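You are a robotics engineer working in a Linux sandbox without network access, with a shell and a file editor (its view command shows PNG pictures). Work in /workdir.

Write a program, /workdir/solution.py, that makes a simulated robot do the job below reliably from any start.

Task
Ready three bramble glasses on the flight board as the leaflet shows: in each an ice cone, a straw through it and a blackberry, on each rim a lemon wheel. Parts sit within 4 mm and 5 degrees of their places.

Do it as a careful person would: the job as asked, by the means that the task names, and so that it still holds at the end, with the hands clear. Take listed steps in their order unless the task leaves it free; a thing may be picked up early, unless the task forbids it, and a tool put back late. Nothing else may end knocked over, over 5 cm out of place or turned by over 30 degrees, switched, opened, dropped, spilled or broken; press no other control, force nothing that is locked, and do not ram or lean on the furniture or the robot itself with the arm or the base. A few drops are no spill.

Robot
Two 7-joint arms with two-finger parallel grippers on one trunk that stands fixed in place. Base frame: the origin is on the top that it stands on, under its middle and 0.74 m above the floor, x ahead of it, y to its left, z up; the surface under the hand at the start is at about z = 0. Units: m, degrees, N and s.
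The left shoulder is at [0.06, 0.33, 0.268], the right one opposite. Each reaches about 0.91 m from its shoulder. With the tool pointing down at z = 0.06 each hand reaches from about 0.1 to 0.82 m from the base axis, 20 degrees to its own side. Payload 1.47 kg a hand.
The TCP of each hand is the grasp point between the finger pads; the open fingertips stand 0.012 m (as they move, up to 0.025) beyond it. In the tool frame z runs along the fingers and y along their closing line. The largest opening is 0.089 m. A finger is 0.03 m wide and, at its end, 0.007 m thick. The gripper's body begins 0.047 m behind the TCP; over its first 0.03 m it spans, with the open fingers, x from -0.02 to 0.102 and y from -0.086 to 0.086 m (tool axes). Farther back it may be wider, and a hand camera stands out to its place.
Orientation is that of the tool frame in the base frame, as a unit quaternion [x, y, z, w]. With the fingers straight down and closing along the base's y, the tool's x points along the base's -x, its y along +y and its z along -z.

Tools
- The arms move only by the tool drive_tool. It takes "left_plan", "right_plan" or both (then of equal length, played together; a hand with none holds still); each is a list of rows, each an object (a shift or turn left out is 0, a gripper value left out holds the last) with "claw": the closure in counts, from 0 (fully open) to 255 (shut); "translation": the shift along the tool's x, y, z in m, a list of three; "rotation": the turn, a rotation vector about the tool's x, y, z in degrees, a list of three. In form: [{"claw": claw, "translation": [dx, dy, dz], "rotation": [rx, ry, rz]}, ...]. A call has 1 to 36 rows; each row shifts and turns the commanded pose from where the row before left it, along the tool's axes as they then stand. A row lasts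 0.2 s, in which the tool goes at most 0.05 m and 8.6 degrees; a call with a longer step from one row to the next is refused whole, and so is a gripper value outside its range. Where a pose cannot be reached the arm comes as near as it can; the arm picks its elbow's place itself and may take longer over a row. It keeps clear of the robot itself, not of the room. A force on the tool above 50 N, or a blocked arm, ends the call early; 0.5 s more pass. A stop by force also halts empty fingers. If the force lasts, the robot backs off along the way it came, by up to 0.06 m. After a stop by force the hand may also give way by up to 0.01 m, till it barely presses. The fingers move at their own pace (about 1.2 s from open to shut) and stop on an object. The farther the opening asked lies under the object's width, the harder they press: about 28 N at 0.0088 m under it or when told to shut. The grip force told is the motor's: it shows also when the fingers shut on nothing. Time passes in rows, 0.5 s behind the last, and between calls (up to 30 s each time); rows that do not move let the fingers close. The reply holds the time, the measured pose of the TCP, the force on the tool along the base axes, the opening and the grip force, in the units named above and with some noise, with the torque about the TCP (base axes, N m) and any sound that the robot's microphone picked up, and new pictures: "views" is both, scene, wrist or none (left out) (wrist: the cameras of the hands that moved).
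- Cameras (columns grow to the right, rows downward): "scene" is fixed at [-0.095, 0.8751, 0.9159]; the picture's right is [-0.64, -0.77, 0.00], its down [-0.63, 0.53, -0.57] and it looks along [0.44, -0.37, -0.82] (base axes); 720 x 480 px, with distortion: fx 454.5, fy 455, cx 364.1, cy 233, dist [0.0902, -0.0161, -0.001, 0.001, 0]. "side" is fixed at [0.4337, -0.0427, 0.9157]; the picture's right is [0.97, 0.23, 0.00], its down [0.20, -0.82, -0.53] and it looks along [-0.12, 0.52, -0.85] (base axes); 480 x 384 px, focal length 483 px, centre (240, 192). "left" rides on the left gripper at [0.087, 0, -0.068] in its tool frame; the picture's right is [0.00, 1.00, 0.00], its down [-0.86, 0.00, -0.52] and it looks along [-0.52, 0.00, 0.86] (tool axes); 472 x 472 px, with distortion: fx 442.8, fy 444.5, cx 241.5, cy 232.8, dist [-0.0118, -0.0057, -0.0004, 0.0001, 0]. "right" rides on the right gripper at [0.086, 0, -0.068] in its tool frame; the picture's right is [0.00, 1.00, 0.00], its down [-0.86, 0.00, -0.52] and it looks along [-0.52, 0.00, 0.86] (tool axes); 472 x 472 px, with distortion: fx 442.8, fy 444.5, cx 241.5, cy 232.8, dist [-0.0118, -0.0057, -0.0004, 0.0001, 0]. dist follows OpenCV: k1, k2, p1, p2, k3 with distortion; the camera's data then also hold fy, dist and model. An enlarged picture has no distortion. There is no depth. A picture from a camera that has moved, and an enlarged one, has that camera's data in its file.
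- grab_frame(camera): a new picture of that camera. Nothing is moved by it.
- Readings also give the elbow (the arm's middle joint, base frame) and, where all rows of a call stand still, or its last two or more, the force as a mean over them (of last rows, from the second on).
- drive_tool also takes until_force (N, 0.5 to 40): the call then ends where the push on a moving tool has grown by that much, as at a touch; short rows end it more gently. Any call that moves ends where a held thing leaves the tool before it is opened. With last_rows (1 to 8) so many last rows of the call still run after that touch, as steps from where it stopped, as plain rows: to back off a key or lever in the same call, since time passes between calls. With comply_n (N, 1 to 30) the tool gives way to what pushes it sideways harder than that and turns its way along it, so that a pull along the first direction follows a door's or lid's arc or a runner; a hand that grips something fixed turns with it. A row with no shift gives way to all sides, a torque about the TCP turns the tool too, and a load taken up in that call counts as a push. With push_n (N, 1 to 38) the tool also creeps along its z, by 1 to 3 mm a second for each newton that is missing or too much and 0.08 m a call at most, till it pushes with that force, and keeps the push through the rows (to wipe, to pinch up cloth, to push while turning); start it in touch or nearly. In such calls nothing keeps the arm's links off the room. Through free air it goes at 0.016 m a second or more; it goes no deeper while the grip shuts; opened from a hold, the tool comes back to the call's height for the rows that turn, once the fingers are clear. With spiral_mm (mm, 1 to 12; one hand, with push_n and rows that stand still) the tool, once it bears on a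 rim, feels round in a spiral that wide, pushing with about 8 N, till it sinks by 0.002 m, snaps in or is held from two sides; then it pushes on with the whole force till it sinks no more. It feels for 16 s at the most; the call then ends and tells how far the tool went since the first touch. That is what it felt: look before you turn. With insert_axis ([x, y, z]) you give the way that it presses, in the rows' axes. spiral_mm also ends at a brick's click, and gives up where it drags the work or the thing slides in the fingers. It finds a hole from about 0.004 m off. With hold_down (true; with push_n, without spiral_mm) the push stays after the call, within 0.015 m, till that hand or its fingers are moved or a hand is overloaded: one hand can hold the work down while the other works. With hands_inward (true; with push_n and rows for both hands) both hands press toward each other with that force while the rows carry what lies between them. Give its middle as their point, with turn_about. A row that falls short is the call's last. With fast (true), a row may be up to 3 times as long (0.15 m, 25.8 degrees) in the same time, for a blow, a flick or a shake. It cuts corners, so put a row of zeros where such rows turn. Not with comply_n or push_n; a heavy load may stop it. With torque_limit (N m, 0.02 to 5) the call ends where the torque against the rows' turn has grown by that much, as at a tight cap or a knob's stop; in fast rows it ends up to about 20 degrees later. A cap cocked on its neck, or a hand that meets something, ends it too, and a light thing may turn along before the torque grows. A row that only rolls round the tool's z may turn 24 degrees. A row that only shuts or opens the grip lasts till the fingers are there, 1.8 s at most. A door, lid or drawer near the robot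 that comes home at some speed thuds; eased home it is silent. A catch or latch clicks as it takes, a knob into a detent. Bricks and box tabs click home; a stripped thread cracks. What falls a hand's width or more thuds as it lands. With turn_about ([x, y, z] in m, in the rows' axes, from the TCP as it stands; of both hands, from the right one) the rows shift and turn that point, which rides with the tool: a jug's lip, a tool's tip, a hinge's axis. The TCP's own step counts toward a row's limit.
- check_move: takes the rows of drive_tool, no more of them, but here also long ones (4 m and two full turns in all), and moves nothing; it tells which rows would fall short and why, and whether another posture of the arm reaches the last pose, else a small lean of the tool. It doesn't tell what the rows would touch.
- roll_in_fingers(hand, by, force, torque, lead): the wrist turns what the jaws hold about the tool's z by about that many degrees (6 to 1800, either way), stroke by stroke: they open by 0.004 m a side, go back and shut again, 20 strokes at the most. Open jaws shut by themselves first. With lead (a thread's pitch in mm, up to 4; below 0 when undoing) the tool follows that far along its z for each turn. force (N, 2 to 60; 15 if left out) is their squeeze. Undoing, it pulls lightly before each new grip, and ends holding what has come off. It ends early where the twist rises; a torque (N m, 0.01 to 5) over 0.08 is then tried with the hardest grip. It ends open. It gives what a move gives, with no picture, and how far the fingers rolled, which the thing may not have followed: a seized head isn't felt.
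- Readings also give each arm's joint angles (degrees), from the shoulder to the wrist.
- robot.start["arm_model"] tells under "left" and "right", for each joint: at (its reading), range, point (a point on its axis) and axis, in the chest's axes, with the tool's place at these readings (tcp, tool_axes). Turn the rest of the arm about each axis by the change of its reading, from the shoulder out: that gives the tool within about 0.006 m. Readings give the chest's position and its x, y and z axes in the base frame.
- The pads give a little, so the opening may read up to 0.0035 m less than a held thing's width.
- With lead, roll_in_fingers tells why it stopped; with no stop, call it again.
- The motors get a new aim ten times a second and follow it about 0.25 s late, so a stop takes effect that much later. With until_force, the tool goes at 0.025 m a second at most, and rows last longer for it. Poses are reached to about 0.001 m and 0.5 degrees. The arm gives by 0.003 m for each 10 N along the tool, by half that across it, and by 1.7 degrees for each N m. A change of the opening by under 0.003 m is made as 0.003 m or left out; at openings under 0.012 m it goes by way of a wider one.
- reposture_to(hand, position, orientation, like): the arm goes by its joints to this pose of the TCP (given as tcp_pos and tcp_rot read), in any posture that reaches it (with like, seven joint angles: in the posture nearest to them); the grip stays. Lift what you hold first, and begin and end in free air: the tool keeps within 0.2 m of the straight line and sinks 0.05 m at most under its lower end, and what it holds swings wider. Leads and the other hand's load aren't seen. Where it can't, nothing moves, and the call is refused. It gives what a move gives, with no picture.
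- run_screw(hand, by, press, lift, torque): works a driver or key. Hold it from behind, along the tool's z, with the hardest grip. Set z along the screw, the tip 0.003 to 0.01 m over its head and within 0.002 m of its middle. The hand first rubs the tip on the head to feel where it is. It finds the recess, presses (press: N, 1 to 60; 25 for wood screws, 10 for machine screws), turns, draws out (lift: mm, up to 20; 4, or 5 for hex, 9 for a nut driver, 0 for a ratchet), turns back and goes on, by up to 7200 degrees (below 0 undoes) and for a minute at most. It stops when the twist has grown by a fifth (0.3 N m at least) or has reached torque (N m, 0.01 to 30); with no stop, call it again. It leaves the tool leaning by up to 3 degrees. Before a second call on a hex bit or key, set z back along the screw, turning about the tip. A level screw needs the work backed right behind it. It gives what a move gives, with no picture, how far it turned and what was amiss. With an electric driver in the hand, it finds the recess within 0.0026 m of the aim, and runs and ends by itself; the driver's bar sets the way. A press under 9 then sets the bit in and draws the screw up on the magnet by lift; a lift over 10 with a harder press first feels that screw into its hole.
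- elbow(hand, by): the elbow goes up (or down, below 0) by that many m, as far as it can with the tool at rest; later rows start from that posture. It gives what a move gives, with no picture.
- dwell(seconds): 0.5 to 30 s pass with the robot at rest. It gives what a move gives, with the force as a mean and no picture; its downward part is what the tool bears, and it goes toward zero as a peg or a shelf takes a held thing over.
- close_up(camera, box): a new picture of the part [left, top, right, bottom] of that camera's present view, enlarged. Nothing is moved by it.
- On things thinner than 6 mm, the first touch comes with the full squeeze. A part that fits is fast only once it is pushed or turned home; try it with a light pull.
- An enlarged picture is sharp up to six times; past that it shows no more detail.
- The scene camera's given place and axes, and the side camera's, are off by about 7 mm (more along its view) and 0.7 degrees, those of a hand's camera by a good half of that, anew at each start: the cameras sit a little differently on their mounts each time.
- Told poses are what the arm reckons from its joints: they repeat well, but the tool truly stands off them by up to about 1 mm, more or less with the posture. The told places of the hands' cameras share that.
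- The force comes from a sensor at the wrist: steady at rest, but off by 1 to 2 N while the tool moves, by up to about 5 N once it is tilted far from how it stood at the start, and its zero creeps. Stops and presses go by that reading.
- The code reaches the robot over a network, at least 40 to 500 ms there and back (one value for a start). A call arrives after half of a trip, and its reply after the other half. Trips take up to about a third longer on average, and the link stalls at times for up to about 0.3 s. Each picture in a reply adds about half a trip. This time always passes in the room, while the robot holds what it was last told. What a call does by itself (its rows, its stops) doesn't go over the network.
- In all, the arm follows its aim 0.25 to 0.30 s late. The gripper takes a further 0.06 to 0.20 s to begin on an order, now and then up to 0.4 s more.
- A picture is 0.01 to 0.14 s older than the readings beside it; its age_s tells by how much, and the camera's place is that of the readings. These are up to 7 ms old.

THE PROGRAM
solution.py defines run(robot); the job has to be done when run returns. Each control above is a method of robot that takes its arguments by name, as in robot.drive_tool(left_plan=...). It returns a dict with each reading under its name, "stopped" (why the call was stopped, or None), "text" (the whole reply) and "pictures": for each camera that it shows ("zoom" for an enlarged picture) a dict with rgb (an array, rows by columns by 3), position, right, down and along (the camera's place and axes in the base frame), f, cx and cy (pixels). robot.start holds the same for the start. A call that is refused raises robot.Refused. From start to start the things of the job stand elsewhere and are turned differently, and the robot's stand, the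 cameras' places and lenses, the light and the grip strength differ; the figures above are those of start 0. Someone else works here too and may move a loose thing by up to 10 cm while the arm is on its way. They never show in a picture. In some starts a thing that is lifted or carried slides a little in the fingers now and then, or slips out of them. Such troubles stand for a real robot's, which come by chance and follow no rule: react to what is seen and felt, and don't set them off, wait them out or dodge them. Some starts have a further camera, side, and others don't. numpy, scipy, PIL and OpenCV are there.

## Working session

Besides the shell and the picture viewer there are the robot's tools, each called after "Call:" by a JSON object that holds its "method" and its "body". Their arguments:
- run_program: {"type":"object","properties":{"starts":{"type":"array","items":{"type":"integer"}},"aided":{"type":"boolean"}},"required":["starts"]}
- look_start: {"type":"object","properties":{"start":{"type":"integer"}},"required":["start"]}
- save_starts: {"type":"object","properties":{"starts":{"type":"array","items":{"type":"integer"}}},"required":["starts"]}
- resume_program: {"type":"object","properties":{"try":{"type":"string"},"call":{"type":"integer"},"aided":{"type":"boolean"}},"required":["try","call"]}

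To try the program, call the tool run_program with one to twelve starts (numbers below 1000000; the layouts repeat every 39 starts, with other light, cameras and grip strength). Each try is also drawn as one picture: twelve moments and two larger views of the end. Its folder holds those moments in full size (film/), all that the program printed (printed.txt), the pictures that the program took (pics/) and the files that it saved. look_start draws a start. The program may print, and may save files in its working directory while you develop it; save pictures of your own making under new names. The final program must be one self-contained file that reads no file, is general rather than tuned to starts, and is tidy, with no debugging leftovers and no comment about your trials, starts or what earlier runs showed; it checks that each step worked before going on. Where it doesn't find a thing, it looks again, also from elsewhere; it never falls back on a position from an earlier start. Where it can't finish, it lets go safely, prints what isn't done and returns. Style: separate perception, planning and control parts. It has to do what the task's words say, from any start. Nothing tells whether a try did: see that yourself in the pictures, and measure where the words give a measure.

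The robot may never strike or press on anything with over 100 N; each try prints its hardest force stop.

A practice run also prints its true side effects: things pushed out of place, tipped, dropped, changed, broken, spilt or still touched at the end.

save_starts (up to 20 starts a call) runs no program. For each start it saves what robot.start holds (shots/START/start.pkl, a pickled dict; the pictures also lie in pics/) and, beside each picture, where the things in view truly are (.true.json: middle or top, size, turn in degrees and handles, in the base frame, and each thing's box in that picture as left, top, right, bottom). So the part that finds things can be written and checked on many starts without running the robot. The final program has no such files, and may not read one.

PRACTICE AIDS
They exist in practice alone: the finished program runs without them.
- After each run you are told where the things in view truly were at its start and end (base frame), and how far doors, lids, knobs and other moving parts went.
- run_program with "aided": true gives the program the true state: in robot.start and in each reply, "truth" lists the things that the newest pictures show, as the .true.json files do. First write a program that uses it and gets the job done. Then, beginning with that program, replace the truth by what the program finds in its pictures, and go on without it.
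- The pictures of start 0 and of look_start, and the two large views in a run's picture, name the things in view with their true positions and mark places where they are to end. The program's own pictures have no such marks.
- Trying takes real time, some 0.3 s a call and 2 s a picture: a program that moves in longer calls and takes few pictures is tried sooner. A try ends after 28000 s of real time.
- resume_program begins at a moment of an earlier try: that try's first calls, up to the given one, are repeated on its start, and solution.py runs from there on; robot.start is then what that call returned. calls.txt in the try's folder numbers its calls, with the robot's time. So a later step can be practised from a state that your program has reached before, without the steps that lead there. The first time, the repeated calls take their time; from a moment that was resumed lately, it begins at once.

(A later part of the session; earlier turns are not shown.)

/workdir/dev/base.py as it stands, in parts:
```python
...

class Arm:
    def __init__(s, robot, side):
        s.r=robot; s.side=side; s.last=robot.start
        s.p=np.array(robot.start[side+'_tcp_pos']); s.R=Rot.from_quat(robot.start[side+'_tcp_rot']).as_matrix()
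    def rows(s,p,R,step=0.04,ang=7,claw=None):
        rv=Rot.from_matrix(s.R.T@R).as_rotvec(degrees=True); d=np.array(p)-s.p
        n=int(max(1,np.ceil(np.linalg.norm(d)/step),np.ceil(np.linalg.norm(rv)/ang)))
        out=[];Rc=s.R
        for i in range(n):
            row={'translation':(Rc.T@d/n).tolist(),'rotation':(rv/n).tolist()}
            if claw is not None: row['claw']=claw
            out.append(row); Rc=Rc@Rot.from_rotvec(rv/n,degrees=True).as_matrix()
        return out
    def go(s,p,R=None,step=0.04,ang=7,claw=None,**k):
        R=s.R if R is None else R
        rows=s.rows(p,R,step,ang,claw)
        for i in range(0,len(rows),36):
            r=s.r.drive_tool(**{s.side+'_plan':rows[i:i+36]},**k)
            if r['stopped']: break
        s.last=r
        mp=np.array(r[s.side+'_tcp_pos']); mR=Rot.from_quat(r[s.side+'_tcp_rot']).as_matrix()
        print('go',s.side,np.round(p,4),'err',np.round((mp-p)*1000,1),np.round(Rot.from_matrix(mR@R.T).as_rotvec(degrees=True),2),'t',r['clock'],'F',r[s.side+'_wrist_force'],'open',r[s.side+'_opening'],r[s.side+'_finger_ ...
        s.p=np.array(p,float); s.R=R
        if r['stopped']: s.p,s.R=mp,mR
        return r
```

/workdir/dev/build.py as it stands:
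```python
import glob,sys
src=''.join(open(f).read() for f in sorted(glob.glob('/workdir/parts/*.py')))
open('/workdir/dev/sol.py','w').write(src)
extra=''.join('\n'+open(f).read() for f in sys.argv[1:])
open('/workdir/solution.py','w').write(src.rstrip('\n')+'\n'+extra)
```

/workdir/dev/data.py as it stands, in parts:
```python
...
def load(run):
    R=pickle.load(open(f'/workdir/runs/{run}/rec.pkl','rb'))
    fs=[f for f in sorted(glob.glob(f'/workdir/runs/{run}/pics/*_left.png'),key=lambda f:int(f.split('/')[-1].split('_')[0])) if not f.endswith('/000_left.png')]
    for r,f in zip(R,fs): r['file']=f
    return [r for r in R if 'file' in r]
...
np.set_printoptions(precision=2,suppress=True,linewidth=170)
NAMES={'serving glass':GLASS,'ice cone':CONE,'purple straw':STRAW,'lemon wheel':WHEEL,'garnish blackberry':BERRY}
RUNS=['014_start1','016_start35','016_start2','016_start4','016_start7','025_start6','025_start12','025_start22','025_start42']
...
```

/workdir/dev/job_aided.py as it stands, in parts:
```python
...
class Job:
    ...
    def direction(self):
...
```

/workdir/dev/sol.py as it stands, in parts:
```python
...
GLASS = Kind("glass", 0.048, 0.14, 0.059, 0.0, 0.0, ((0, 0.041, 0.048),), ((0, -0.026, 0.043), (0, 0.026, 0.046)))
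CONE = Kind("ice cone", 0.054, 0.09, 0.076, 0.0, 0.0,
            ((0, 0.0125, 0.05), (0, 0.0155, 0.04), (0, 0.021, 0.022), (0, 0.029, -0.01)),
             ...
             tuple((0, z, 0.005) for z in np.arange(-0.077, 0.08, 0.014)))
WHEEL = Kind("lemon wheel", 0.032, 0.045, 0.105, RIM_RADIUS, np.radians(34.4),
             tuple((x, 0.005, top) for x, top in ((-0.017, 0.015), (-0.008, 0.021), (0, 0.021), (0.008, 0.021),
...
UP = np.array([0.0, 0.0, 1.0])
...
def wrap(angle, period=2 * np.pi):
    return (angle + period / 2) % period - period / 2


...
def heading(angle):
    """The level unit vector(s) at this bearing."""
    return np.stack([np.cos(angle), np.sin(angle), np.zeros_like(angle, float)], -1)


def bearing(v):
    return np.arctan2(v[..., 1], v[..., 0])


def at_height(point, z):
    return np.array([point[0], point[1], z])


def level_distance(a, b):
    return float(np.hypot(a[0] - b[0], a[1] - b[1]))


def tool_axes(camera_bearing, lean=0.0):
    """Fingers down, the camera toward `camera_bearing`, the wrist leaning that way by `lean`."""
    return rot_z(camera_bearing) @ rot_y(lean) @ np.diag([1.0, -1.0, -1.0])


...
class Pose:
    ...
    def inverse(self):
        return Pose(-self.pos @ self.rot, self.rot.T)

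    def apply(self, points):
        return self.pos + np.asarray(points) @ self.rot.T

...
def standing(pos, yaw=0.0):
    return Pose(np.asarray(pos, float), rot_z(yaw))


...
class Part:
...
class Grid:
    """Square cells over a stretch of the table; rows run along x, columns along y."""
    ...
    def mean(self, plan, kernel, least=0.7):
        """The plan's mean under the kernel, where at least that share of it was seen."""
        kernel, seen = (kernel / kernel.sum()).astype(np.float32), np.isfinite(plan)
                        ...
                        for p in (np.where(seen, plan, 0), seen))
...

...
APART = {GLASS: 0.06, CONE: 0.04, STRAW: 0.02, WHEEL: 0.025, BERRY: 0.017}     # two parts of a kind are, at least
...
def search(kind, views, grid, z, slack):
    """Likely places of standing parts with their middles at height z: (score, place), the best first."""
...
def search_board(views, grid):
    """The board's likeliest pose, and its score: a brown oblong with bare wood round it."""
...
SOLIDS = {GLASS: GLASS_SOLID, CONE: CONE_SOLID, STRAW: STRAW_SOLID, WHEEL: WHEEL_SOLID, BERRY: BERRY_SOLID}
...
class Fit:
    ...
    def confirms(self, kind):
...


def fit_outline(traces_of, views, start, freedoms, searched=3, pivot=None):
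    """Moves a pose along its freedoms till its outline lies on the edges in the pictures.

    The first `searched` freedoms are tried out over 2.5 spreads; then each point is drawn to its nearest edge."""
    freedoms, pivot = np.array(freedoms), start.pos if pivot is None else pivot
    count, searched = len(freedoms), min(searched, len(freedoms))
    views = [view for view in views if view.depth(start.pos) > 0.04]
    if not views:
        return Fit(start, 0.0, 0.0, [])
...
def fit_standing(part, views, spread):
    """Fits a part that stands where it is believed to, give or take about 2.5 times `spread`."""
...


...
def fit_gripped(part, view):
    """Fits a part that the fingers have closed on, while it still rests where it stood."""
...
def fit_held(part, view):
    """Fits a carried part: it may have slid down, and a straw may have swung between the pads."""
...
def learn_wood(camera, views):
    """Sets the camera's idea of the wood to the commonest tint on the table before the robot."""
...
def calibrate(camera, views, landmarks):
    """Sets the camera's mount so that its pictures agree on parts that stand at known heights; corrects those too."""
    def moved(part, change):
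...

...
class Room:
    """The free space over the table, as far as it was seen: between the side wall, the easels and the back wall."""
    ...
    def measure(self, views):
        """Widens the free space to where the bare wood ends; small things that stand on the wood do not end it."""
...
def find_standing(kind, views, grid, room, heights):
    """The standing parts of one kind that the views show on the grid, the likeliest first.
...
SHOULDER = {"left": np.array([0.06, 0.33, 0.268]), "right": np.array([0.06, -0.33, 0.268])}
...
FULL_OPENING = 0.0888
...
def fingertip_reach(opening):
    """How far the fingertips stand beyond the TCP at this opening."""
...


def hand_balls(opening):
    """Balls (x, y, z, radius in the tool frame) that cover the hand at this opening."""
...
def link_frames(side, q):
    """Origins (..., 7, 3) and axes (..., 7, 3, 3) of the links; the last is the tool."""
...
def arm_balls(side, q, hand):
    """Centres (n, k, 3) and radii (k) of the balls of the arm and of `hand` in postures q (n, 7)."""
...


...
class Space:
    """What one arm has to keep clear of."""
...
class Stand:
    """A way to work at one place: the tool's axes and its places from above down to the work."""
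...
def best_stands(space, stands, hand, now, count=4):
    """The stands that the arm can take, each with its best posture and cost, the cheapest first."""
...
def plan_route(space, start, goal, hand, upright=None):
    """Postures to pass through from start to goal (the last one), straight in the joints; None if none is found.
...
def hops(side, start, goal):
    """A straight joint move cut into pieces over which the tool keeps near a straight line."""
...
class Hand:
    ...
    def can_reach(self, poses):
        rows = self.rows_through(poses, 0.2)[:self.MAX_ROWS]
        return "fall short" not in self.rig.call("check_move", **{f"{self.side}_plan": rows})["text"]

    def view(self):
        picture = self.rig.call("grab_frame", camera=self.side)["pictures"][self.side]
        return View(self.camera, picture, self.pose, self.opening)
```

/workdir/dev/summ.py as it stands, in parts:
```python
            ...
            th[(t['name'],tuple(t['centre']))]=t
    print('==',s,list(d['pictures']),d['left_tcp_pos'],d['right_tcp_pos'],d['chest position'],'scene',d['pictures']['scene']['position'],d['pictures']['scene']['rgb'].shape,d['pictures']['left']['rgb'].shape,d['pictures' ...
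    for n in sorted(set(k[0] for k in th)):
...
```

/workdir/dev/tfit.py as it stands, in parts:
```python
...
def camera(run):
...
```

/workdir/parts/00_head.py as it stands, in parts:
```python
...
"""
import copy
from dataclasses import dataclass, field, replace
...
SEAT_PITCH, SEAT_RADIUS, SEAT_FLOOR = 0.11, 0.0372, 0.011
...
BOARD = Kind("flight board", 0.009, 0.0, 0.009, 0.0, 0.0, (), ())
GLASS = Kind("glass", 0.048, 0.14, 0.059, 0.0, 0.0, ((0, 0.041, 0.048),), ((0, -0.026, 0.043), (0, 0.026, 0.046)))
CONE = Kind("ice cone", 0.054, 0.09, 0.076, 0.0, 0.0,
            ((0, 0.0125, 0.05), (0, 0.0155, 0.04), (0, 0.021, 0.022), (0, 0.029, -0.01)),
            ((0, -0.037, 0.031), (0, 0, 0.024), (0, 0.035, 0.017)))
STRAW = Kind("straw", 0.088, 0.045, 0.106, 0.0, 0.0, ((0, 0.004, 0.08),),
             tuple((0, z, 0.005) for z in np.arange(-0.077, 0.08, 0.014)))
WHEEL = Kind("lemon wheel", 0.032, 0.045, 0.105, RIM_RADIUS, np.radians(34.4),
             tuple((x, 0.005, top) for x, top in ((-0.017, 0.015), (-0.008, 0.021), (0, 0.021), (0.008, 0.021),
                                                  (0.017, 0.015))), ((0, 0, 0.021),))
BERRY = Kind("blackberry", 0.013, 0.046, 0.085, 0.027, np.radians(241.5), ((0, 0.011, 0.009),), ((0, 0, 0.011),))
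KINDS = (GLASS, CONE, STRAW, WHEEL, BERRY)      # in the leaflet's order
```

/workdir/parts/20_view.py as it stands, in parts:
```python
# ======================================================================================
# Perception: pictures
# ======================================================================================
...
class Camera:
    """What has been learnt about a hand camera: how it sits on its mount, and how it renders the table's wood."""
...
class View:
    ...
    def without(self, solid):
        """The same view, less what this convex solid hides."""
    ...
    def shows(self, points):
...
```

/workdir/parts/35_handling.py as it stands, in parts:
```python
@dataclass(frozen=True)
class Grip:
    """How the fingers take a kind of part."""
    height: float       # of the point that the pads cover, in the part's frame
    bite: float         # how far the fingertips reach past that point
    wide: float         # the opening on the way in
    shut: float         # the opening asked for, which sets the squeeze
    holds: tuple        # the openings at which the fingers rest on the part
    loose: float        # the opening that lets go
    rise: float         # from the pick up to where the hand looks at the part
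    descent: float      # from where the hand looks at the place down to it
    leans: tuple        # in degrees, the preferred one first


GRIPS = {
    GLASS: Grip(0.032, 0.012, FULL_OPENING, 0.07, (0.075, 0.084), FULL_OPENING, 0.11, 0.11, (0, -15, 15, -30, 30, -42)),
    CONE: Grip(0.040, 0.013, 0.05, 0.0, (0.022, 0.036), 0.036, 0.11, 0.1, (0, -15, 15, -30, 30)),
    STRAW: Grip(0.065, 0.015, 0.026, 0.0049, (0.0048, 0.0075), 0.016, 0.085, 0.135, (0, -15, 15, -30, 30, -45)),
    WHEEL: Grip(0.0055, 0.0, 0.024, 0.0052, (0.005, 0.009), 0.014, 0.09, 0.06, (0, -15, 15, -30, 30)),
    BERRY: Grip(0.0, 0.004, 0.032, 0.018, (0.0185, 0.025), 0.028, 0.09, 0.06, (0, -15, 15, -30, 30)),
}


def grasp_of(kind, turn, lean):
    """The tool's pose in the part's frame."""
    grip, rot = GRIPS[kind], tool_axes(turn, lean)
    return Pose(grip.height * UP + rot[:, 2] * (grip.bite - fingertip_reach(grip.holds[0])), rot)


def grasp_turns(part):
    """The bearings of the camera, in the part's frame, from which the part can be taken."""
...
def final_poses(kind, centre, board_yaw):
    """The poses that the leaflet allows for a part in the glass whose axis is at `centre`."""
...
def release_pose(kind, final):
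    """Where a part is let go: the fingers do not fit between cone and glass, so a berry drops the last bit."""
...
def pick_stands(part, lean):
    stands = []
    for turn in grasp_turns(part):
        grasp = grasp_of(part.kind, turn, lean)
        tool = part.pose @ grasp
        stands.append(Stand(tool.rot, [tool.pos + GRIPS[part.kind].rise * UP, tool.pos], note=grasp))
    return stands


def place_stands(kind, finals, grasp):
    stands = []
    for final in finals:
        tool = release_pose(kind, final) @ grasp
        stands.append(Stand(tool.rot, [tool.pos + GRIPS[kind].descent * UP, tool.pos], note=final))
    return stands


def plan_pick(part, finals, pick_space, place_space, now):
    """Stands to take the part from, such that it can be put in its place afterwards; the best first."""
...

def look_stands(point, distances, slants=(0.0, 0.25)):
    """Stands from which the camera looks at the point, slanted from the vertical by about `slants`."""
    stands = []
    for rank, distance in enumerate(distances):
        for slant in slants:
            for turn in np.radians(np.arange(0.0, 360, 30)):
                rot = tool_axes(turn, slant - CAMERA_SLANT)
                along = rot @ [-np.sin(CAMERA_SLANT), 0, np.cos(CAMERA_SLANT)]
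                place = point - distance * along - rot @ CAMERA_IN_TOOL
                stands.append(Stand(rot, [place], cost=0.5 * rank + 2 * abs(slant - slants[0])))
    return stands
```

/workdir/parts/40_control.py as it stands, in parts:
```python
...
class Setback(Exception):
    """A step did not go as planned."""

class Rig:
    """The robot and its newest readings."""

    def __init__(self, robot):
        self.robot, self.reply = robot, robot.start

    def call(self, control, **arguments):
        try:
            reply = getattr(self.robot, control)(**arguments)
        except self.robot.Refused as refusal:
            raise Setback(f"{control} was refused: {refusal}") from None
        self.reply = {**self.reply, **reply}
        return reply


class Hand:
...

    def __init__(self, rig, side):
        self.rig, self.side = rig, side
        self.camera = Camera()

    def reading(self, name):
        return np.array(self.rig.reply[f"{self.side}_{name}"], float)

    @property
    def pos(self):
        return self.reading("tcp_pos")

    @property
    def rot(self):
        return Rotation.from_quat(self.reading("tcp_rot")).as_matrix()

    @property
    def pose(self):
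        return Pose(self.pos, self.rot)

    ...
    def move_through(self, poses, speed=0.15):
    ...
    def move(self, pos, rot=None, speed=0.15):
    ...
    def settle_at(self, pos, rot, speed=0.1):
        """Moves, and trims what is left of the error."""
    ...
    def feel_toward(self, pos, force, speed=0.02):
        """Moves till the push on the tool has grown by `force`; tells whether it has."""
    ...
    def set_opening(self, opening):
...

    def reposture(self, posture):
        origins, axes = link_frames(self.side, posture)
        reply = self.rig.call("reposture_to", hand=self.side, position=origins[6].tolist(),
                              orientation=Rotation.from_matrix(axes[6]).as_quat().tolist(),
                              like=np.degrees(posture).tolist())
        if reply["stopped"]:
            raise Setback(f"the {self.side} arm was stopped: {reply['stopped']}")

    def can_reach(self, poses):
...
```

```bash
cd /workdir; python3 - <<'EOF'
import re
p='parts/35_handling.py'; s=open(p).read()
a=s.index('@dataclass(frozen=True)\nclass Grip:'); b=s.index('def grasp_of')
s=s[:a]+'''@dataclass(frozen=True)
class Grip:
    """How the fingers take a kind of part."""
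    height: float       # of the point that the pads cover, in the part's frame
    bite: float         # how far the fingertips reach past that point
    wide: float         # the opening on the way in
    asks: tuple         # the openings to ask for, one after the other, till the squeeze is enough
    squeeze: float      # in N
    holds: tuple        # the least and the greatest opening at which the fingers rest on the part
    loose: float        # the opening that lets go
    rises: tuple        # over the pick, from where the hand looks at the part: first and last
    descents: tuple     # over the place, likewise
    leans: tuple        # in degrees, the preferred one first


GRIPS = {
    GLASS: Grip(0.032, 0.012, FULL_OPENING, (0.07,), 10, (0.075, 0.084), FULL_OPENING, (0.11, 0.04), (0.11, 0.015),
                (0, -15, 15, -30, 30, -42)),
    CONE: Grip(0.040, 0.013, 0.05, (0.0,), 10, (0.022, 0.036), 0.036, (0.11, 0.035), (0.1, 0.012),
               (0, -15, 15, -30, 30)),
    STRAW: Grip(0.065, 0.015, 0.026, (0.0052, 0.0045, 0.0045, 0.0045), 2, (0.005, 0.0075), 0.016, (0.085, 0.04),
                (0.135, 0.108), (0, -15, 15, -30, 30, -45)),
    WHEEL: Grip(0.0055, 0.0, 0.024, (0.007,) + (0.0063,) * 6, 1.2, (0.0064, 0.009), 0.014, (0.09, 0.028), (0.06, 0.028),
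                (0, -15, 15, -30, 30, 45, -45)),
    BERRY: Grip(0.0, 0.004, 0.032, tuple(np.arange(0.0222, 0.016, -0.0007)), 1.3, (0.016, 0.025), 0.028, (0.09, 0.028),
                (0.06, 0.012), (0, -15, 15, -30, 30, 45, -45)),
}


'''+s[b:]
s=s.replace('GRIPS[part.kind].rise * UP','GRIPS[part.kind].rises[0] * UP').replace('GRIPS[kind].descent * UP','GRIPS[kind].descents[0] * UP')
s=s.replace('fingertip_reach(grip.holds[0])','fingertip_reach(np.mean(grip.holds))')
s=s.replace('''def look_stands(point, distances, slants=(0.0, 0.25)):
    """Stands from which the camera looks at the point, slanted from the vertical by about `slants`."""
    stands = []
    for rank, distance in enumerate(distances):
        for slant in slants:
            for turn in np.radians(np.arange(0.0, 360, 30)):
''','''def look_stands(point, distances, slants, turns):
    """Stands from which the camera looks at the point, standing off the vertical by `slants` toward `turns`."""
    stands = []
    for rank, distance in enumerate(distances):
        for slant in slants:
            for turn in turns:
''')
open(p,'w').write(s)

p='parts/40_control.py'; s=open(p).read()
s=s.replace('''class Rig:
''','''class Refusal(Setback):
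    """The robot has refused a call; nothing has moved."""


class Dropped(Setback):
    """The held part has left the fingers."""


class Missing(Setback):
    """A part is not where it was believed to be."""


class Rig:
''')
s=s.replace('''            raise Setback(f"{control} was refused: {refusal}") from None
        self.reply = {**self.reply, **reply}
''','''            raise Refusal(f"{control} was refused: {refusal}") from None
        self.reply = {**self.reply, **reply}
        if "left the tool" in (reply.get("stopped") or ""):
            raise Dropped("the part has slipped out of the fingers")
''')
s=s.replace('''    @property
    def force(self):
        return self.reading("wrist_force")
''','''    @property
    def squeeze(self):
        return float(self.reading("finger_force"))
''')
s=s.replace('''    def reposture(self, posture):''','''    def close_on(self, asks, enough):
        """Asks for one opening after the other till the squeeze is enough, so that soft parts are not dented."""
        for count, ask in enumerate(asks):
            if count:
                self.set_opening(max(ask + 0.006, 0.013))   # small changes of the opening are not carried out
            self.set_opening(ask)
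            if self.squeeze >= enough:
                return

    def reposture(self, posture):''')
s+='''class Arm:
    """Takes a hand from stand to stand, clear of everything that the scene knows of."""

    def __init__(self, hand, other, scene):
        self.hand, self.other, self.scene = hand, other, scene

    def space(self, without=()):
        centres, radii = arm_balls(self.other.side, self.other.posture[None], hand_balls(self.other.opening))
        return Space(self.hand.side, self.scene.room, self.scene.posts(without), np.c_[centres[0], radii])

    def travel(self, stands, load=None):
        """Goes to the first of the stands that there is a way to, and returns it. `load` is the held Part."""
        hand, balls, upright = self.hand, hand_balls(self.hand.opening), None
        if load:
            balls = np.vstack([balls, Part(load.kind, hand.pose.inverse() @ load.pose).balls()])
            upright = hand.rot.T @ UP
        for stand in stands:
            route = plan_route(self.space([load]), hand.posture, stand.posture, balls, upright)
            if route is None:
                continue
            try:
                for goal in route:
                    for posture in hops(hand.side, hand.posture, goal):
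                        self.hop(posture)
            except Refusal:
                continue
            if len(stand.path) < 2 or hand.can_reach([(place, stand.rot) for place in stand.path]):
                return stand
        raise Setback("the arm finds no way there")

    def hop(self, posture):
        """A short move by the joints; close to its own body the robot takes it only as rows."""
        hand = self.hand
        try:
            hand.reposture(posture)
        except Refusal:
            origins, axes = link_frames(hand.side, np.linspace(hand.posture, posture, 4)[1:])
            poses = list(zip(origins[:, 6], axes[:, 6]))
            if not hand.can_reach(poses):
                raise
            hand.move_through(poses)

    def look_at(self, point, distances, slants=(0.0, 0.25, 0.5), unlike=None):
        """A view of the point; with `unlike`, from another side than that view's."""
        turns = np.radians(np.arange(0.0, 360, 30))
        if unlike:
            turns = turns[np.cos(turns - bearing(unlike.tool.rot[:, 0])) < 0.3]
        stands = look_stands(np.asarray(point, float), distances, slants, turns)
        self.travel(best_stands(self.space(), stands, hand_balls(self.hand.opening), self.hand.posture))
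        return self.hand.view()


'''
open(p,'w').write(s)
EOF
cat > parts/26_scene.py <<'EOF'
class Station:
    """One seat of the board, with the parts that have been put there."""

    def __init__(self, board, index):
        self.board, self.index, self.parts = board, index, {}

    @property
    def seat(self):
        return self.board.pose.apply([self.index * SEAT_PITCH, 0, 0])

    def base(self, kind):
        """The part that receives one of this kind, or None if it is not there yet."""
        return self.board if kind is GLASS else self.parts.get(CONE if kind is STRAW else GLASS)

    def axis(self, kind):
        """A point on the axis round which a part of this kind is placed."""
        return self.seat if kind is GLASS else self.base(kind).pos


class Scene:
    """What is believed about the room and the job's things."""

    def __init__(self):
        self.room = Room()
        self.board = None
        self.stations = []
        self.stock = []         # the parts that are not on the board

    def set_board(self, board):
        self.board = board
        self.stations = sorted((Station(board, index) for index in (-1, 0, 1)),
                               key=lambda station: level_distance(station.seat, SHOULDER["left"]))

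    def move_board(self, pose):
        """The board was found elsewhere; what stands on it has gone along."""
        change = pose @ self.board.pose.inverse()
        for part in self.placed() + [self.board]:
            part.pose = change @ part.pose

    def placed(self, kind=None):
        return [part for station in self.stations for part in station.parts.values() if kind in (None, part.kind)]

    def stocked(self, kind):
        return [part for part in self.stock if part.kind is kind]

    def posts(self, without=()):
        return np.vstack([np.zeros((0, 4))] + [part.posts() for part in self.stock + self.placed() if part not in without])


EOF
cat > parts/50_job.py <<'EOF'
# ======================================================================================
# The job: getting to know the table
# ======================================================================================

PARKED = np.radians([-75, -20, 0, 110, 0, 90, 0.0])     # the right arm, out of the left one's way
TABLE = ((-0.05, -0.55), (0.68, 1.08))                  # corners of the stretch that is searched


class Scout:
    """Looks round with the hand camera and keeps the scene up to date."""

    def __init__(self, arm):
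        self.arm, self.hand, self.scene, self.room = arm, arm.hand, arm.scene, arm.scene.room

    def survey(self):
        views = self.find_wall()
        views += self.sweep()
        learn_wood(self.hand.camera, views)
        self.room.measure(views)
        self.scene.set_board(self.find_board(views))
        glasses = [Part(GLASS, standing(place))
                   for score, place in search(GLASS, views, Grid(*TABLE), GLASS.stock_height, 0.005)[:3] if score > 0.3]
        calibrate(self.hand.camera, views + self.look_round_board(), [self.scene.board] + glasses)
        guesses = {kind: find_standing(kind, views, Grid(*TABLE), self.room, [kind.stock_height]) for kind in KINDS}
        for kind in KINDS:
            self.take_stock(kind, [part.pos for part in guesses[kind]])
        self.room.clutter_y = min([part.pos[1] for part in self.scene.stock]
                                  + [station.seat[1] for station in self.scene.stations]) - 0.06

    def find_wall(self):
        """Looks to the left, farther and farther, till the table is seen to end."""
        centres, radii = arm_balls(self.hand.side, self.hand.posture[None], hand_balls(self.hand.opening))
        self.room.wall_y = max(self.room.wall_y, (centres[0, :, 1] + radii).max() + 0.015)
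        views = []
        for _ in range(4):
            before = self.room.wall_y
            views.append(self.arm.look_at((0.3, min(before + 0.12, 0.9), 0), (0.55, 0.6), (0.55, 0.7)))
            learn_wood(self.hand.camera, views)
            self.room.measure(views)
            if self.room.wall_y < before + 0.03:
                break
        return views

    def spots(self, pitch):
        """Places all over the stretch of table where the job's things may be, in the order of a sweep."""
        xs = np.linspace(0.18, 0.42, round(0.24 / pitch) + 1)
        ys = self.room.wall_y - 0.16 - np.arange(0, 0.73, pitch)
        return [np.array([x, y, 0.0]) for row, y in enumerate(ys) for x in xs[::(-1) ** row]]

    def sweep(self, distance=0.48):
        views = []
        for spot in self.spots(0.24):
            with suppress(Setback):
                views.append(self.arm.look_at(spot, (distance, distance + 0.06)))
        return views

    def find_board(self, views):
        for distance in (0.42, 0.54, None):
            score, pose = search_board(views, Grid(*TABLE, 0.004))
            if score > LEAST_BOARD_SCORE:
                return Part(BOARD, pose)
            if distance:
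                views = self.sweep(distance)
        raise Missing("the flight board was not found")

    def look_round_board(self):
        """Views of the board from several sides and heights."""
        middle = (self.scene.board.pos + self.scene.stations[-1].seat) / 2
        outward, views = bearing(middle - SHOULDER[self.hand.side]), []
        for turn, height, lean in ((-110, 0.22, 0), (0, 0.22, 0), (110, 0.22, 0), (45, 0.14, -20), (-45, 0.3, -20)):
            stands = [Stand(tool_axes(outward + np.radians(turn + off), np.radians(lean)), [middle + (height + up) * UP],
                            cost=abs(off) / 30 + 10 * up) for off in (0, -20, 20, -40, 40) for up in (0, 0.05, 0.1)]
            with suppress(Setback):
                self.arm.travel(best_stands(self.arm.space(), stands, hand_balls(self.hand.opening), self.hand.posture))
                views.append(self.hand.view())
        return views

    def look_twice(self, spot, distance):
        """Views of the spot from two sides, or as many as the arm can get."""
        views = []
        with suppress(Setback):
            distances = distance * np.array([1, 1.2, 1.45])
            views.append(self.arm.look_at(spot, distances, (0.3, 0.15, 0.5)))
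            views.append(self.arm.look_at(spot, distances, (0.3, 0.15, 0.5), unlike=views[0]))
        return views

    def take_stock(self, kind, guesses):
        """Finds the parts of this kind that are not on the board, looking at the guessed places first."""
        scene, found, visited = self.scene, [], []
        wanted = len(scene.stations) - len(scene.placed(kind))
        for spot in guesses + self.spots(0.18):
            if len(found) >= wanted:
                break
            if any(level_distance(spot, other) < APART[kind] for other in visited + [part.pos for part in found]):
                continue
            visited.append(spot)
            views = self.look_twice(at_height(spot, kind.stock_height), 0.33)
            grid = Grid(spot[:2] - 0.2, spot[:2] + 0.2)
            for part in find_standing(kind, views, grid, self.room, [kind.stock_height]) if views else []:
                new = all(level_distance(part.pos, other.pos) > APART[kind] for other in found + scene.placed(kind))
                if new and fit_standing(part, views, 0.001).confirms(kind):
                    found.append(part)
        scene.stock = [part for part in scene.stock if part.kind is not kind] + found[:wanted]


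# ======================================================================================
# The job: taking a part and putting it in its place
# ======================================================================================

class Job:
    ATTEMPTS = 5

    def __init__(self, robot):
        rig, self.scene = Rig(robot), Scene()
        self.hand, spare = Hand(rig, "left"), Hand(rig, "right")
        self.arm, self.spare_arm = Arm(self.hand, spare, self.scene), Arm(spare, self.hand, self.scene)
        self.scout = Scout(self.arm)
        self.direction = 0.0    # the leaflet's long axis, from the board's; the board looks the same from both ends
        self.held = None        # the pose of the held part in the tool frame

    def run(self):
        self.spare_arm.travel([Stand(None, [], posture=PARKED)])
        self.scout.survey()
        self.direction = min((0.0, np.pi), key=self.effort)
        for kind in KINDS:
            for station in self.scene.stations:
                if station.base(kind):
                    self.install(kind, station)
        self.hand.set_opening(FULL_OPENING)
        for station in self.scene.stations:
            self.arm.look_at(station.seat + 0.1 * UP, (0.24, 0.3))
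        self.arm.look_at(self.scene.board.pos + 0.1 * UP, (0.42, 0.48))

    def effort(self, direction):
        """How hard the garnish would be to place with the leaflet's long axis in this direction."""
        total, yaw = 0.0, self.scene.board.pose.yaw + direction
        stock = self.arm.space(self.scene.stocked(GLASS) + self.scene.stocked(CONE) + self.scene.stocked(STRAW))
        for kind in (WHEEL, BERRY):
            for station in self.scene.stations:
                part = self.nearest(kind, station)
                if part is None:
                    continue
                built = [Part(k, final_poses(k, s.seat, yaw)[0]).posts() for s in self.scene.stations
                         for k in KINDS[:KINDS.index(kind)] if (k, s) != (GLASS, station)]
                others = [p.posts() for p in self.scene.stocked(WHEEL) + self.scene.stocked(BERRY) if p is not part]
                space = replace(stock, posts=np.vstack(built + others))
                options = plan_pick(part, final_poses(kind, station.seat, yaw), space, space, self.hand.posture)
                total += options[0].cost if options else 30
        return total

    def nearest(self, kind, station):
        return min(self.scene.stocked(kind), key=lambda part: level_distance(part.pos, station.seat), default=None)

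    def finals(self, kind, station):
        return final_poses(kind, station.axis(kind), self.scene.board.pose.yaw + self.direction)

    def place_space(self, part, station):
        """The space for work at the station: the fingers may come close to what receives the part."""
        return self.arm.space([part, station.parts.get(GLASS), station.base(part.kind)])

    def install(self, kind, station):
        for _ in range(self.ATTEMPTS):
            part = self.nearest(kind, station)
            if part is None:
                return
            origin = part.pose
            try:
                pick = self.take(part, station)
                self.put(part, station)
                return
            except (Dropped, Missing):
                self.held = None
                self.hand.set_opening(GRIPS[kind].wide)
                self.hand.move(self.hand.pos + 0.03 * UP)
                self.scout.take_stock(kind, [origin.pos, self.hand.pos] + [p.pos for p in self.scene.stocked(kind)])
            except Setback:
                if self.held:
                    self.put_back(part, origin)
                else:
                    self.hand.set_opening(GRIPS[kind].wide)
                    self.hand.move(self.hand.pos + 0.03 * UP)

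    def take(self, part, station):
        hand, kind, grip = self.hand, part.kind, GRIPS[part.kind]
        hand.set_opening(grip.wide)
        stands = plan_pick(part, self.finals(kind, station), self.arm.space([part]), self.place_space(part, station),
                           hand.posture)
        grasp = self.arm.travel(stands).note
        for rise, spread in zip(grip.rises, (0.003, 0.0015)):
            self.hover(part.pose @ grasp, rise)
            fit = fit_standing(part, [hand.view()], spread)
            if not fit.confirms(kind):
                raise Missing(f"a {kind.name} is not where it was")
            part.pose = fit.pose
        tool = part.pose @ grasp
        self.hover(tool, grip.rises[-1])
        if hand.feel_toward(tool.pos, 3) and hand.pos[2] > tool.pos[2] + 0.004:
            raise Missing(f"the fingers have met something over a {kind.name}")
        hand.close_on(grip.asks, grip.squeeze)
        if not grip.holds[0] < hand.opening < grip.holds[1] or hand.squeeze < grip.squeeze / 2:
            raise Missing(f"the fingers have not closed on a {kind.name}")
        fit = fit_gripped(part, hand.view())
        self.held = hand.pose.inverse() @ (fit.pose if fit.confirms(kind) else part.pose)
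        hand.move(hand.pos + grip.rises[0] * UP, speed=0.1)
        self.sight_held(part, hand.view())

    def hover(self, tool, height):
        self.hand.settle_at(tool.pos + height * UP, tool.rot)

    def sight_held(self, part, view):
        """Measures how the part sits in the fingers now."""
        part.pose = view.tool @ self.held
        fit = fit_held(part, view)
        if fit.confirms(part.kind):
            part.pose = fit.pose
            self.held = view.tool.inverse() @ fit.pose

    def sight_base(self, part, station, view):
        """Measures where the part that receives the held one stands; tells whether it was seen there."""
        base = station.base(part.kind)
        fit = fit_standing(base, [view.without(part.pose.apply(SOLIDS[part.kind]))], 0.0015)
        if fit.confirms(base.kind):
            base.pose = fit.pose
        return fit.confirms(base.kind)

    def put(self, part, station):
        hand, kind, grip = self.hand, part.kind, GRIPS[part.kind]
        stands = place_stands(kind, self.finals(kind, station), self.held.inverse())
        stands = best_stands(self.place_space(part, station), stands, hand_balls(grip.loose), hand.posture)
        chosen = self.arm.travel(stands, part).note

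        def goal():
            final = min(self.finals(kind, station), key=lambda pose: np.linalg.norm(pose.rot - chosen.rot))
            return release_pose(kind, final) @ self.held.inverse()

        view = hand.view()
        self.sight_held(part, view)
        self.sight_base(part, station, view)
        self.hover(goal(), grip.descents[-1])
        self.sight_held(part, hand.view())
        self.hover(goal(), grip.descents[-1])
        touched = hand.feel_toward(goal().pos - (0 if kind is BERRY else 0.006) * UP, 3, 0.015)
        if touched and hand.pos[2] > goal().pos[2] + 0.006:
            hand.move(at_height(hand.pos, goal().pos[2] + grip.descents[0]), speed=0.1)
            raise Setback(f"a {kind.name} does not go into its place")
        hand.set_opening(grip.loose)
        self.held = None
        part.pose = min(self.finals(kind, station), key=lambda pose: np.linalg.norm(pose.rot - chosen.rot))
        self.scene.stock.remove(part)
        station.parts[kind] = part
        hand.move(hand.pos + min(grip.descents[0], 0.07) * UP, speed=0.1)
        fit = fit_standing(part, [hand.view()], 0.002)
        if fit.confirms(kind) and kind is not BERRY:
            part.pose = fit.pose

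    def put_back(self, part, origin):
        hand, grip = self.hand, GRIPS[part.kind]
        part.pose = hand.pose @ self.held
        tool = origin @ self.held.inverse()
        stands = [Stand(tool.rot, [tool.pos + grip.rises[0] * UP, tool.pos])]
        self.arm.travel(best_stands(self.arm.space([part]), stands, hand_balls(grip.wide), hand.posture), part)
        self.sight_held(part, hand.view())
        tool = origin @ self.held.inverse()
        self.hover(tool, grip.rises[0])
        hand.feel_toward(tool.pos - 0.003 * UP, 3)
        hand.set_opening(grip.wide)
        self.held, part.pose = None, origin
        hand.move(hand.pos + grip.rises[0] * UP)


def run(robot):
    Job(robot).run()
EOF
sed -i 's/^import copy$/import copy\nfrom contextlib import suppress/' parts/00_head.py
grep -n "score" dev/tsearch.py | head; python3 - <<'EOF'
import sys; sys.path.insert(0,'/workdir/dev')
import os; os.system('python3 dev/build.py')
from tfit import *
for run in RUNS:
    cam=Camera(); R=load(run); V=[view(r,cam) for r in R if r['tag'] in('survey','wall')]
    learn_wood(cam,V); s,b=search_board(V,Grid((-.05,-.55),(.68,1.08),.004))
    V2=[v for v in V if not v.shows(np.array([b.apply([k*.1,0,0]) for k in(-1,0,1)])).any()]
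    print(run,round(s,2),len(V2),round(search_board(V2,Grid((-.05,-.55),(.68,1.08),.004))[0],2))
EOF
```

```text
014_start1 0.83 2 0.22
016_start35 0.81 5 0.46
016_start2 0.85 4 0.35
016_start4 0.81 3 0.41
016_start7 0.74 5 0.57
025_start6 0.72 4 0.48
025_start12 0.81 4 0.28
025_start22 0.8 5 0.4
025_start42 0.88 3 0.5
```

```bash
cd /workdir; ls runs/025_start22 runs/025_start22/film; ls runs/025_start22/pics | head -8; cat runs/025_start22/pics/$(ls runs/025_start22/pics | grep json | tail -1) | head -c 900
sed -i 's/^TABLE = ((-0.05, -0.55), (0.68, 1.08)) .*/&\nLEAST_BOARD_SCORE = 0.6/' parts/50_job.py
cat > dev/debug.py <<'EOF'

import pickle, sys, time, traceback
np.set_printoptions(precision=1,suppress=True,linewidth=200)
LOG=open('log.txt','w'); REC=[]; G={'n':0,'truth':[],'clock':0}
NAMES={'serving glass':GLASS,'ice cone':CONE,'purple straw':STRAW,'lemon wheel':WHEEL,'garnish blackberry':BERRY,'flight board':BOARD}
def say(*a): print('%4d'%G['n'],*a,file=LOG,flush=True)
def mm(v): return np.round(np.asarray(v,float)*1000,1)
def caller(k=2):
    f=sys._getframe(k); out=[]
    while f and len(out)<3:
        if f.f_code.co_name not in ('wrapped','<lambda>','<listcomp>','<genexpr>','traced'): out.append(f.f_code.co_name)
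        f=f.f_back
    return out
_call=Rig.call
def call(self,control,**a):
    try: r=_call(self,control,**a)
    except Refusal as e: say('   refusal',control,str(e)[:90],caller()); raise
    except Dropped: G['n']+=1; say('   DROPPED',control,self.reply['stopped'][:40],mm(self.reply['left_tcp_pos'])); raise
    G['n']+=1; G['clock']=r.get('clock',G['clock'])
    if 'truth' in r and control=='grab_frame': G['truth']=r['truth']
    heard=[l for l in r['text'].split('\n') if 'heard' in l]
    if heard or (r['stopped'] and 'asked' not in r['stopped']): say('   !!',control,r['stopped'],heard,mm(self.reply['left_tcp_pos']))
    if control=='check_move' and 'fall short' in r['text']: say('   short:',r['text'][:160].replace('\n',' '))
    return r
Rig.call=call
_view=Hand.view
def view(self):
    v=_view(self); v.truth=G['truth']; v.index=len(REC)
    REC.append(dict(n=G['n'],tag='/'.join(caller()),truth=v.truth,tool=(v.tool.pos,v.tool.rot),opening=v.opening,cam={k:x for k,x in self.rig.reply['pictures'][self.side].items() if k!='rgb'},q=self.posture,mount=self.camera.mount,wood=self.camera.wood,fits=[]))
    return v
Hand.view=view
def err(kind,pose,truth):
    c=[t for t in truth if NAMES.get(t['name']) is kind]
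    if not c: return ''
    t=min(c,key=lambda t:np.linalg.norm(t['centre']-pose.pos))
    return 'ERR %s tilt %d'%(mm(pose.pos-t['centre']),t['tilt'])+(' yaw %.0f'%np.degrees(wrap(pose.yaw-np.radians(t['yaw']),np.pi)) if kind in(WHEEL,BERRY,BOARD) else '')
def trace_fit(name):
    f=globals()[name]
    def traced(part,views,*a,**k):
        fit=f(part,views,*a,**k); who=caller()[0]; V=views if isinstance(views,list) else [views]
        if who not in ('calibrate','find_standing','find_lying') and V:
            REC[V[-1].index]['fits'].append((name,part.kind.name,(part.pose.pos,part.pose.rot),(fit.pose.pos,fit.pose.rot),fit.quality))
            say('  v%d %s %s %s q %.2f sh %.2f%s moved %s tilt %.1f'%(V[-1].index,who,name[4:],part.kind.name,fit.quality,fit.shown,'' if fit.confirms(part.kind) else ' UNCONFIRMED',mm(fit.pose.pos-part.pos),np.degrees(fit.pose.tilt)),err(part.kind,fit.pose,V[-1].truth))
        return fit
    globals()[name]=traced
for name in [n for n in list(globals()) if n.startswith('fit_') and n!='fit_outline']: trace_fit(name)
def trace(cls,name,after=None,before=None):
    if not hasattr(cls,name): return
    f=getattr(cls,name)
    def wrapped(self,*a,**k):
        if before: say(*before(self,*a,**k))
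        try: r=f(self,*a,**k)
        except Setback as e: say('  SETBACK in',name,type(e).__name__,e); raise
        if after: say(*after(self,r,*a,**k))
        return r
    setattr(cls,name,wrapped)
trace(Job,'install',before=lambda s,k,st:('==',k.name,st.index,'t=%d'%G['clock']))
for name in ('take','put','put_back'): trace(Job,name)
trace(Job,'effort',after=lambda s,r,d:('effort %.1f %.1f'%(d,r),))
trace(Scout,'take_stock',after=lambda s,r,k,*a,**kw:('stock',k.name,[mm(p.pos).round().tolist() for p in s.scene.stocked(k)]))
trace(Scout,'survey',after=lambda s,r:('room %.2f %.2f %.2f'%(s.room.wall_y,s.room.back_x,s.room.clutter_y),'mount',mm(s.hand.camera.mount)))
trace(Hand,'close_on',after=lambda s,r,*a:('  closed %.1f mm %.1f N lean %.0f'%(s.opening*1000,s.squeeze,np.degrees(np.arcsin(-s.rot[2,0]))),))
trace(Hand,'feel_toward',after=lambda s,r,p,*a,**k:('  feel',r,mm(s.pos-p),s.reading('wrist_force'),'lean %.0f'%np.degrees(np.arcsin(-s.rot[2,0]))))
trace(Arm,'travel',after=lambda s,r,*a,**k:('  travel cost %.1f'%r.cost,caller(3)[0]) if r.cost>3 else ('',))
_say=say
def say(*a):
    if a!=('',): _say(*a)
_init=Job.__init__
def init(self,robot): _init(self,robot); G['job']=self
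Job.__init__=init
_run=run
def run(robot):
    try: _run(robot)
    except Exception: say(traceback.format_exc()); print(traceback.format_exc()[-600:])
    finally:
        j=G['job']; pickle.dump(REC,open('rec.pkl','wb')); say('end t=%d cpu %d'%(G['clock'],time.process_time()))
        if j.scene.board: pickle.dump(dict(board=(j.scene.board.pos,j.scene.board.pose.yaw),direction=j.direction),open('end.pkl','wb'))
        T={}
        for r in REC[-4:]:
            for t in r['truth']: T[t['name'],tuple(t['centre'])]=t
        b=[t for t in T.values() if t['name']=='flight board']
        if b:
            b=b[0]; yaw=np.radians(b['yaw']); yaw+=np.pi*(np.cos(yaw-j.scene.board.pose.yaw-j.direction)<0)
            for kind in KINDS:
                out=[]
                for i in (-1,0,1):
                    f=final_poses(kind,b['centre']+i*SEAT_PITCH*heading(yaw),yaw)[0]; c=[t for t in T.values() if NAMES.get(t['name']) is kind]
                    t=min(c,key=lambda t:np.linalg.norm(t['centre']-f.pos),default=None)
                    out.append('none' if t is None else '%s %d'%(mm(t['centre']-f.pos).round().astype(int),t['tilt'])+('/%.0f'%np.degrees(wrap(np.radians(t['yaw'])-f.yaw,np.pi)) if kind in(WHEEL,BERRY) else ''))
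                say('FINAL',kind.name.ljust(12),*out)
EOF
python3 dev/build.py dev/debug.py; python3 -c "import solution"; rm -f log.txt
```

```text
runs/025_start22:
calls.txt
film
film.png
log.txt
pics
printed.txt
rec.pkl
solution.py

runs/025_start22/film:
00_0s.png
01_35s.png
02_79s.png
03_111s.png
04_158s.png
05_220s.png
06_275s.png
07_377s.png
08_516s.png
09_636s.png
10_744s.png
11_852s.png
000_left.json
000_left.png
000_right.json
000_right.png
000_scene.json
000_scene.png
000_side.json
000_side.png
{"position": [0.1689, 0.089, 0.5183], "right": [0.8648, -0.502, 0.0014], "down": [-0.502, -0.8648, -0.0038], "along": [0.003, 0.0027, -1.0], "f": 442.8, "cx": 241.5, "cy": 232.8, "fy": 444.5, "dist": [-0.0118, -0.0057, -0.0004, 0.0001, 0], "model": "radial", "age_s": 0.034}
```

Call:
{"method": "run_program", "body": {"starts": [1,2], "aided": true}}

```text
start 1: the program ran to its end; ended at 1583 s after 1093 calls; force stops 0; side effects: fl berry0 broken; picture: runs/026_start1/film.png
truly, at the start (base frame, m): flight board middle [0.258, 0.394, 0.009], turned -96.0 degrees; serving glass middle [0.085, 0.576, 0.048], turned -146.0 degrees; ice cone middle [0.231, 0.142, 0.054], turned -97.0 degrees; purple straw middle [0.242, -0.007, 0.088], turned -101.0 degrees; garnish blackberry middle [0.405, 0.357, 0.013], turned -4.0 degrees; lemon wheel middle [0.424, 0.542, 0.032], turned -12.0 degrees; serving glass middle [0.232, 0.691, 0.048], turned 21.0 degrees; ice cone middle [0.32, 0.131, 0.054], turned -27.0 degrees; purple straw middle [0.286, -0.015, 0.088], turned -101.0 degrees; garnish blackberry middle [0.41, 0.311, 0.013], turned 5.0 degrees; lemon wheel middle [0.414, 0.498, 0.032], turned -12.0 degrees; serving glass middle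 [0.487, 0.688, 0.048], turned -118.0 degrees; ice cone middle [0.41, 0.12, 0.054], turned 43.0 degrees; purple straw middle [0.331, -0.024, 0.088], turned -101.0 degrees; garnish blackberry middle [0.416, 0.266, 0.013], turned 14.0 degrees; lemon wheel middle [0.405, 0.454, 0.032], turned -12.0 degrees
truly, at the end (base frame, m): flight board middle [0.257, 0.394, 0.009], turned -96.0 degrees; serving glass middle [0.245, 0.284, 0.059], turned 118.0 degrees; ice cone middle [0.245, 0.285, 0.076], turned -88.0 degrees; purple straw middle [0.244, 0.285, 0.106], turned -96.0 degrees; garnish blackberry middle [0.39, 0.356, 0.013], turned -17.0 degrees; lemon wheel middle [0.25, 0.535, 0.105], turned -62.0 degrees; serving glass middle [0.256, 0.393, 0.063], turned -66.0 degrees; ice cone middle [0.259, 0.398, 0.079], turned 44.0 degrees; purple straw middle [0.285, -0.02, 0.088], turned -100.0 degrees; garnish blackberry middle [0.265, 0.267, 0.082], turned 53.0 degrees; lemon wheel middle [0.24, 0.431, 0.107], turned -62.0 degrees; serving glass middle [0.269, 0.502, 0.059], turned 173.0 degrees; ice cone middle [0.269, 0.502, 0.076], turned 97.0 degrees; purple straw middle [0.333, -0.026, 0.088], turned -101.0 degrees; garnish blackberry middle [0.412, 0.266, 0.013], turned 19.0 degrees; lemon wheel middle [0.227, 0.318, 0.105], turned -62.0 degrees

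start 2: the program ran to its end; ended at 872 s after 741 calls; force stops 0; side effects: fl berry2 broken; picture: runs/026_start2/film.png
truly, at the start (base frame, m): flight board middle [0.338, 0.025, 0.009], turned -88.0 degrees; serving glass middle [0.36, 0.261, 0.048], turned -167.0 degrees; ice cone middle [0.23, -0.215, 0.054], turned -92.0 degrees; purple straw middle [0.289, -0.354, 0.088], turned -100.0 degrees; garnish blackberry middle [0.463, -0.021, 0.013], turned -12.0 degrees; lemon wheel middle [0.446, 0.151, 0.032], turned 15.0 degrees; serving glass middle [0.55, 0.354, 0.048], turned -52.0 degrees; ice cone middle [0.32, -0.217, 0.054], turned -22.0 degrees; purple straw middle [0.334, -0.362, 0.088], turned -100.0 degrees; garnish blackberry middle [0.462, -0.067, 0.013], turned -3.0 degrees; lemon wheel middle [0.458, 0.108, 0.032], turned 15.0 degrees; serving glass middle [0.285, 0.387, 0.048], turned 8.0 degrees; ice cone middle [0.41, -0.22, 0.054], turned 48.0 degrees; purple straw middle [0.378, -0.369, 0.088], turned -100.0 degrees; garnish blackberry middle [0.46, -0.113, 0.013], turned 6.0 degrees; lemon wheel middle [0.469, 0.064, 0.032], turned 15.0 degrees
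truly, at the end (base frame, m): flight board middle [0.338, 0.025, 0.009], turned -88.0 degrees; serving glass middle [0.34, 0.025, 0.059], turned -175.0 degrees; ice cone middle [0.23, -0.215, 0.054], turned -92.0 degrees; purple straw middle [0.34, 0.023, 0.106], turned -27.0 degrees; garnish blackberry middle [0.364, 0.012, 0.084], turned -117.0 degrees; lemon wheel middle [0.446, 0.151, 0.032], turned 15.0 degrees; serving glass middle [0.55, 0.354, 0.048], turned -52.0 degrees; ice cone middle [0.339, 0.024, 0.076], turned -5.0 degrees; purple straw middle [0.342, -0.086, 0.106], turned -68.0 degrees; garnish blackberry middle [0.365, -0.1, 0.079], turned -124.0 degrees; lemon wheel middle [0.319, -0.054, 0.105], turned -54.0 degrees; serving glass middle [0.342, -0.086, 0.059], turned -49.0 degrees; ice cone middle [0.341, -0.085, 0.076], turned 65.0 degrees; purple straw middle [0.378, -0.369, 0.088], turned -100.0 degrees; garnish blackberry middle [0.461, -0.112, 0.013], turned 7.0 degrees; lemon wheel middle [0.317, 0.056, 0.105], turned -54.0 degrees
```

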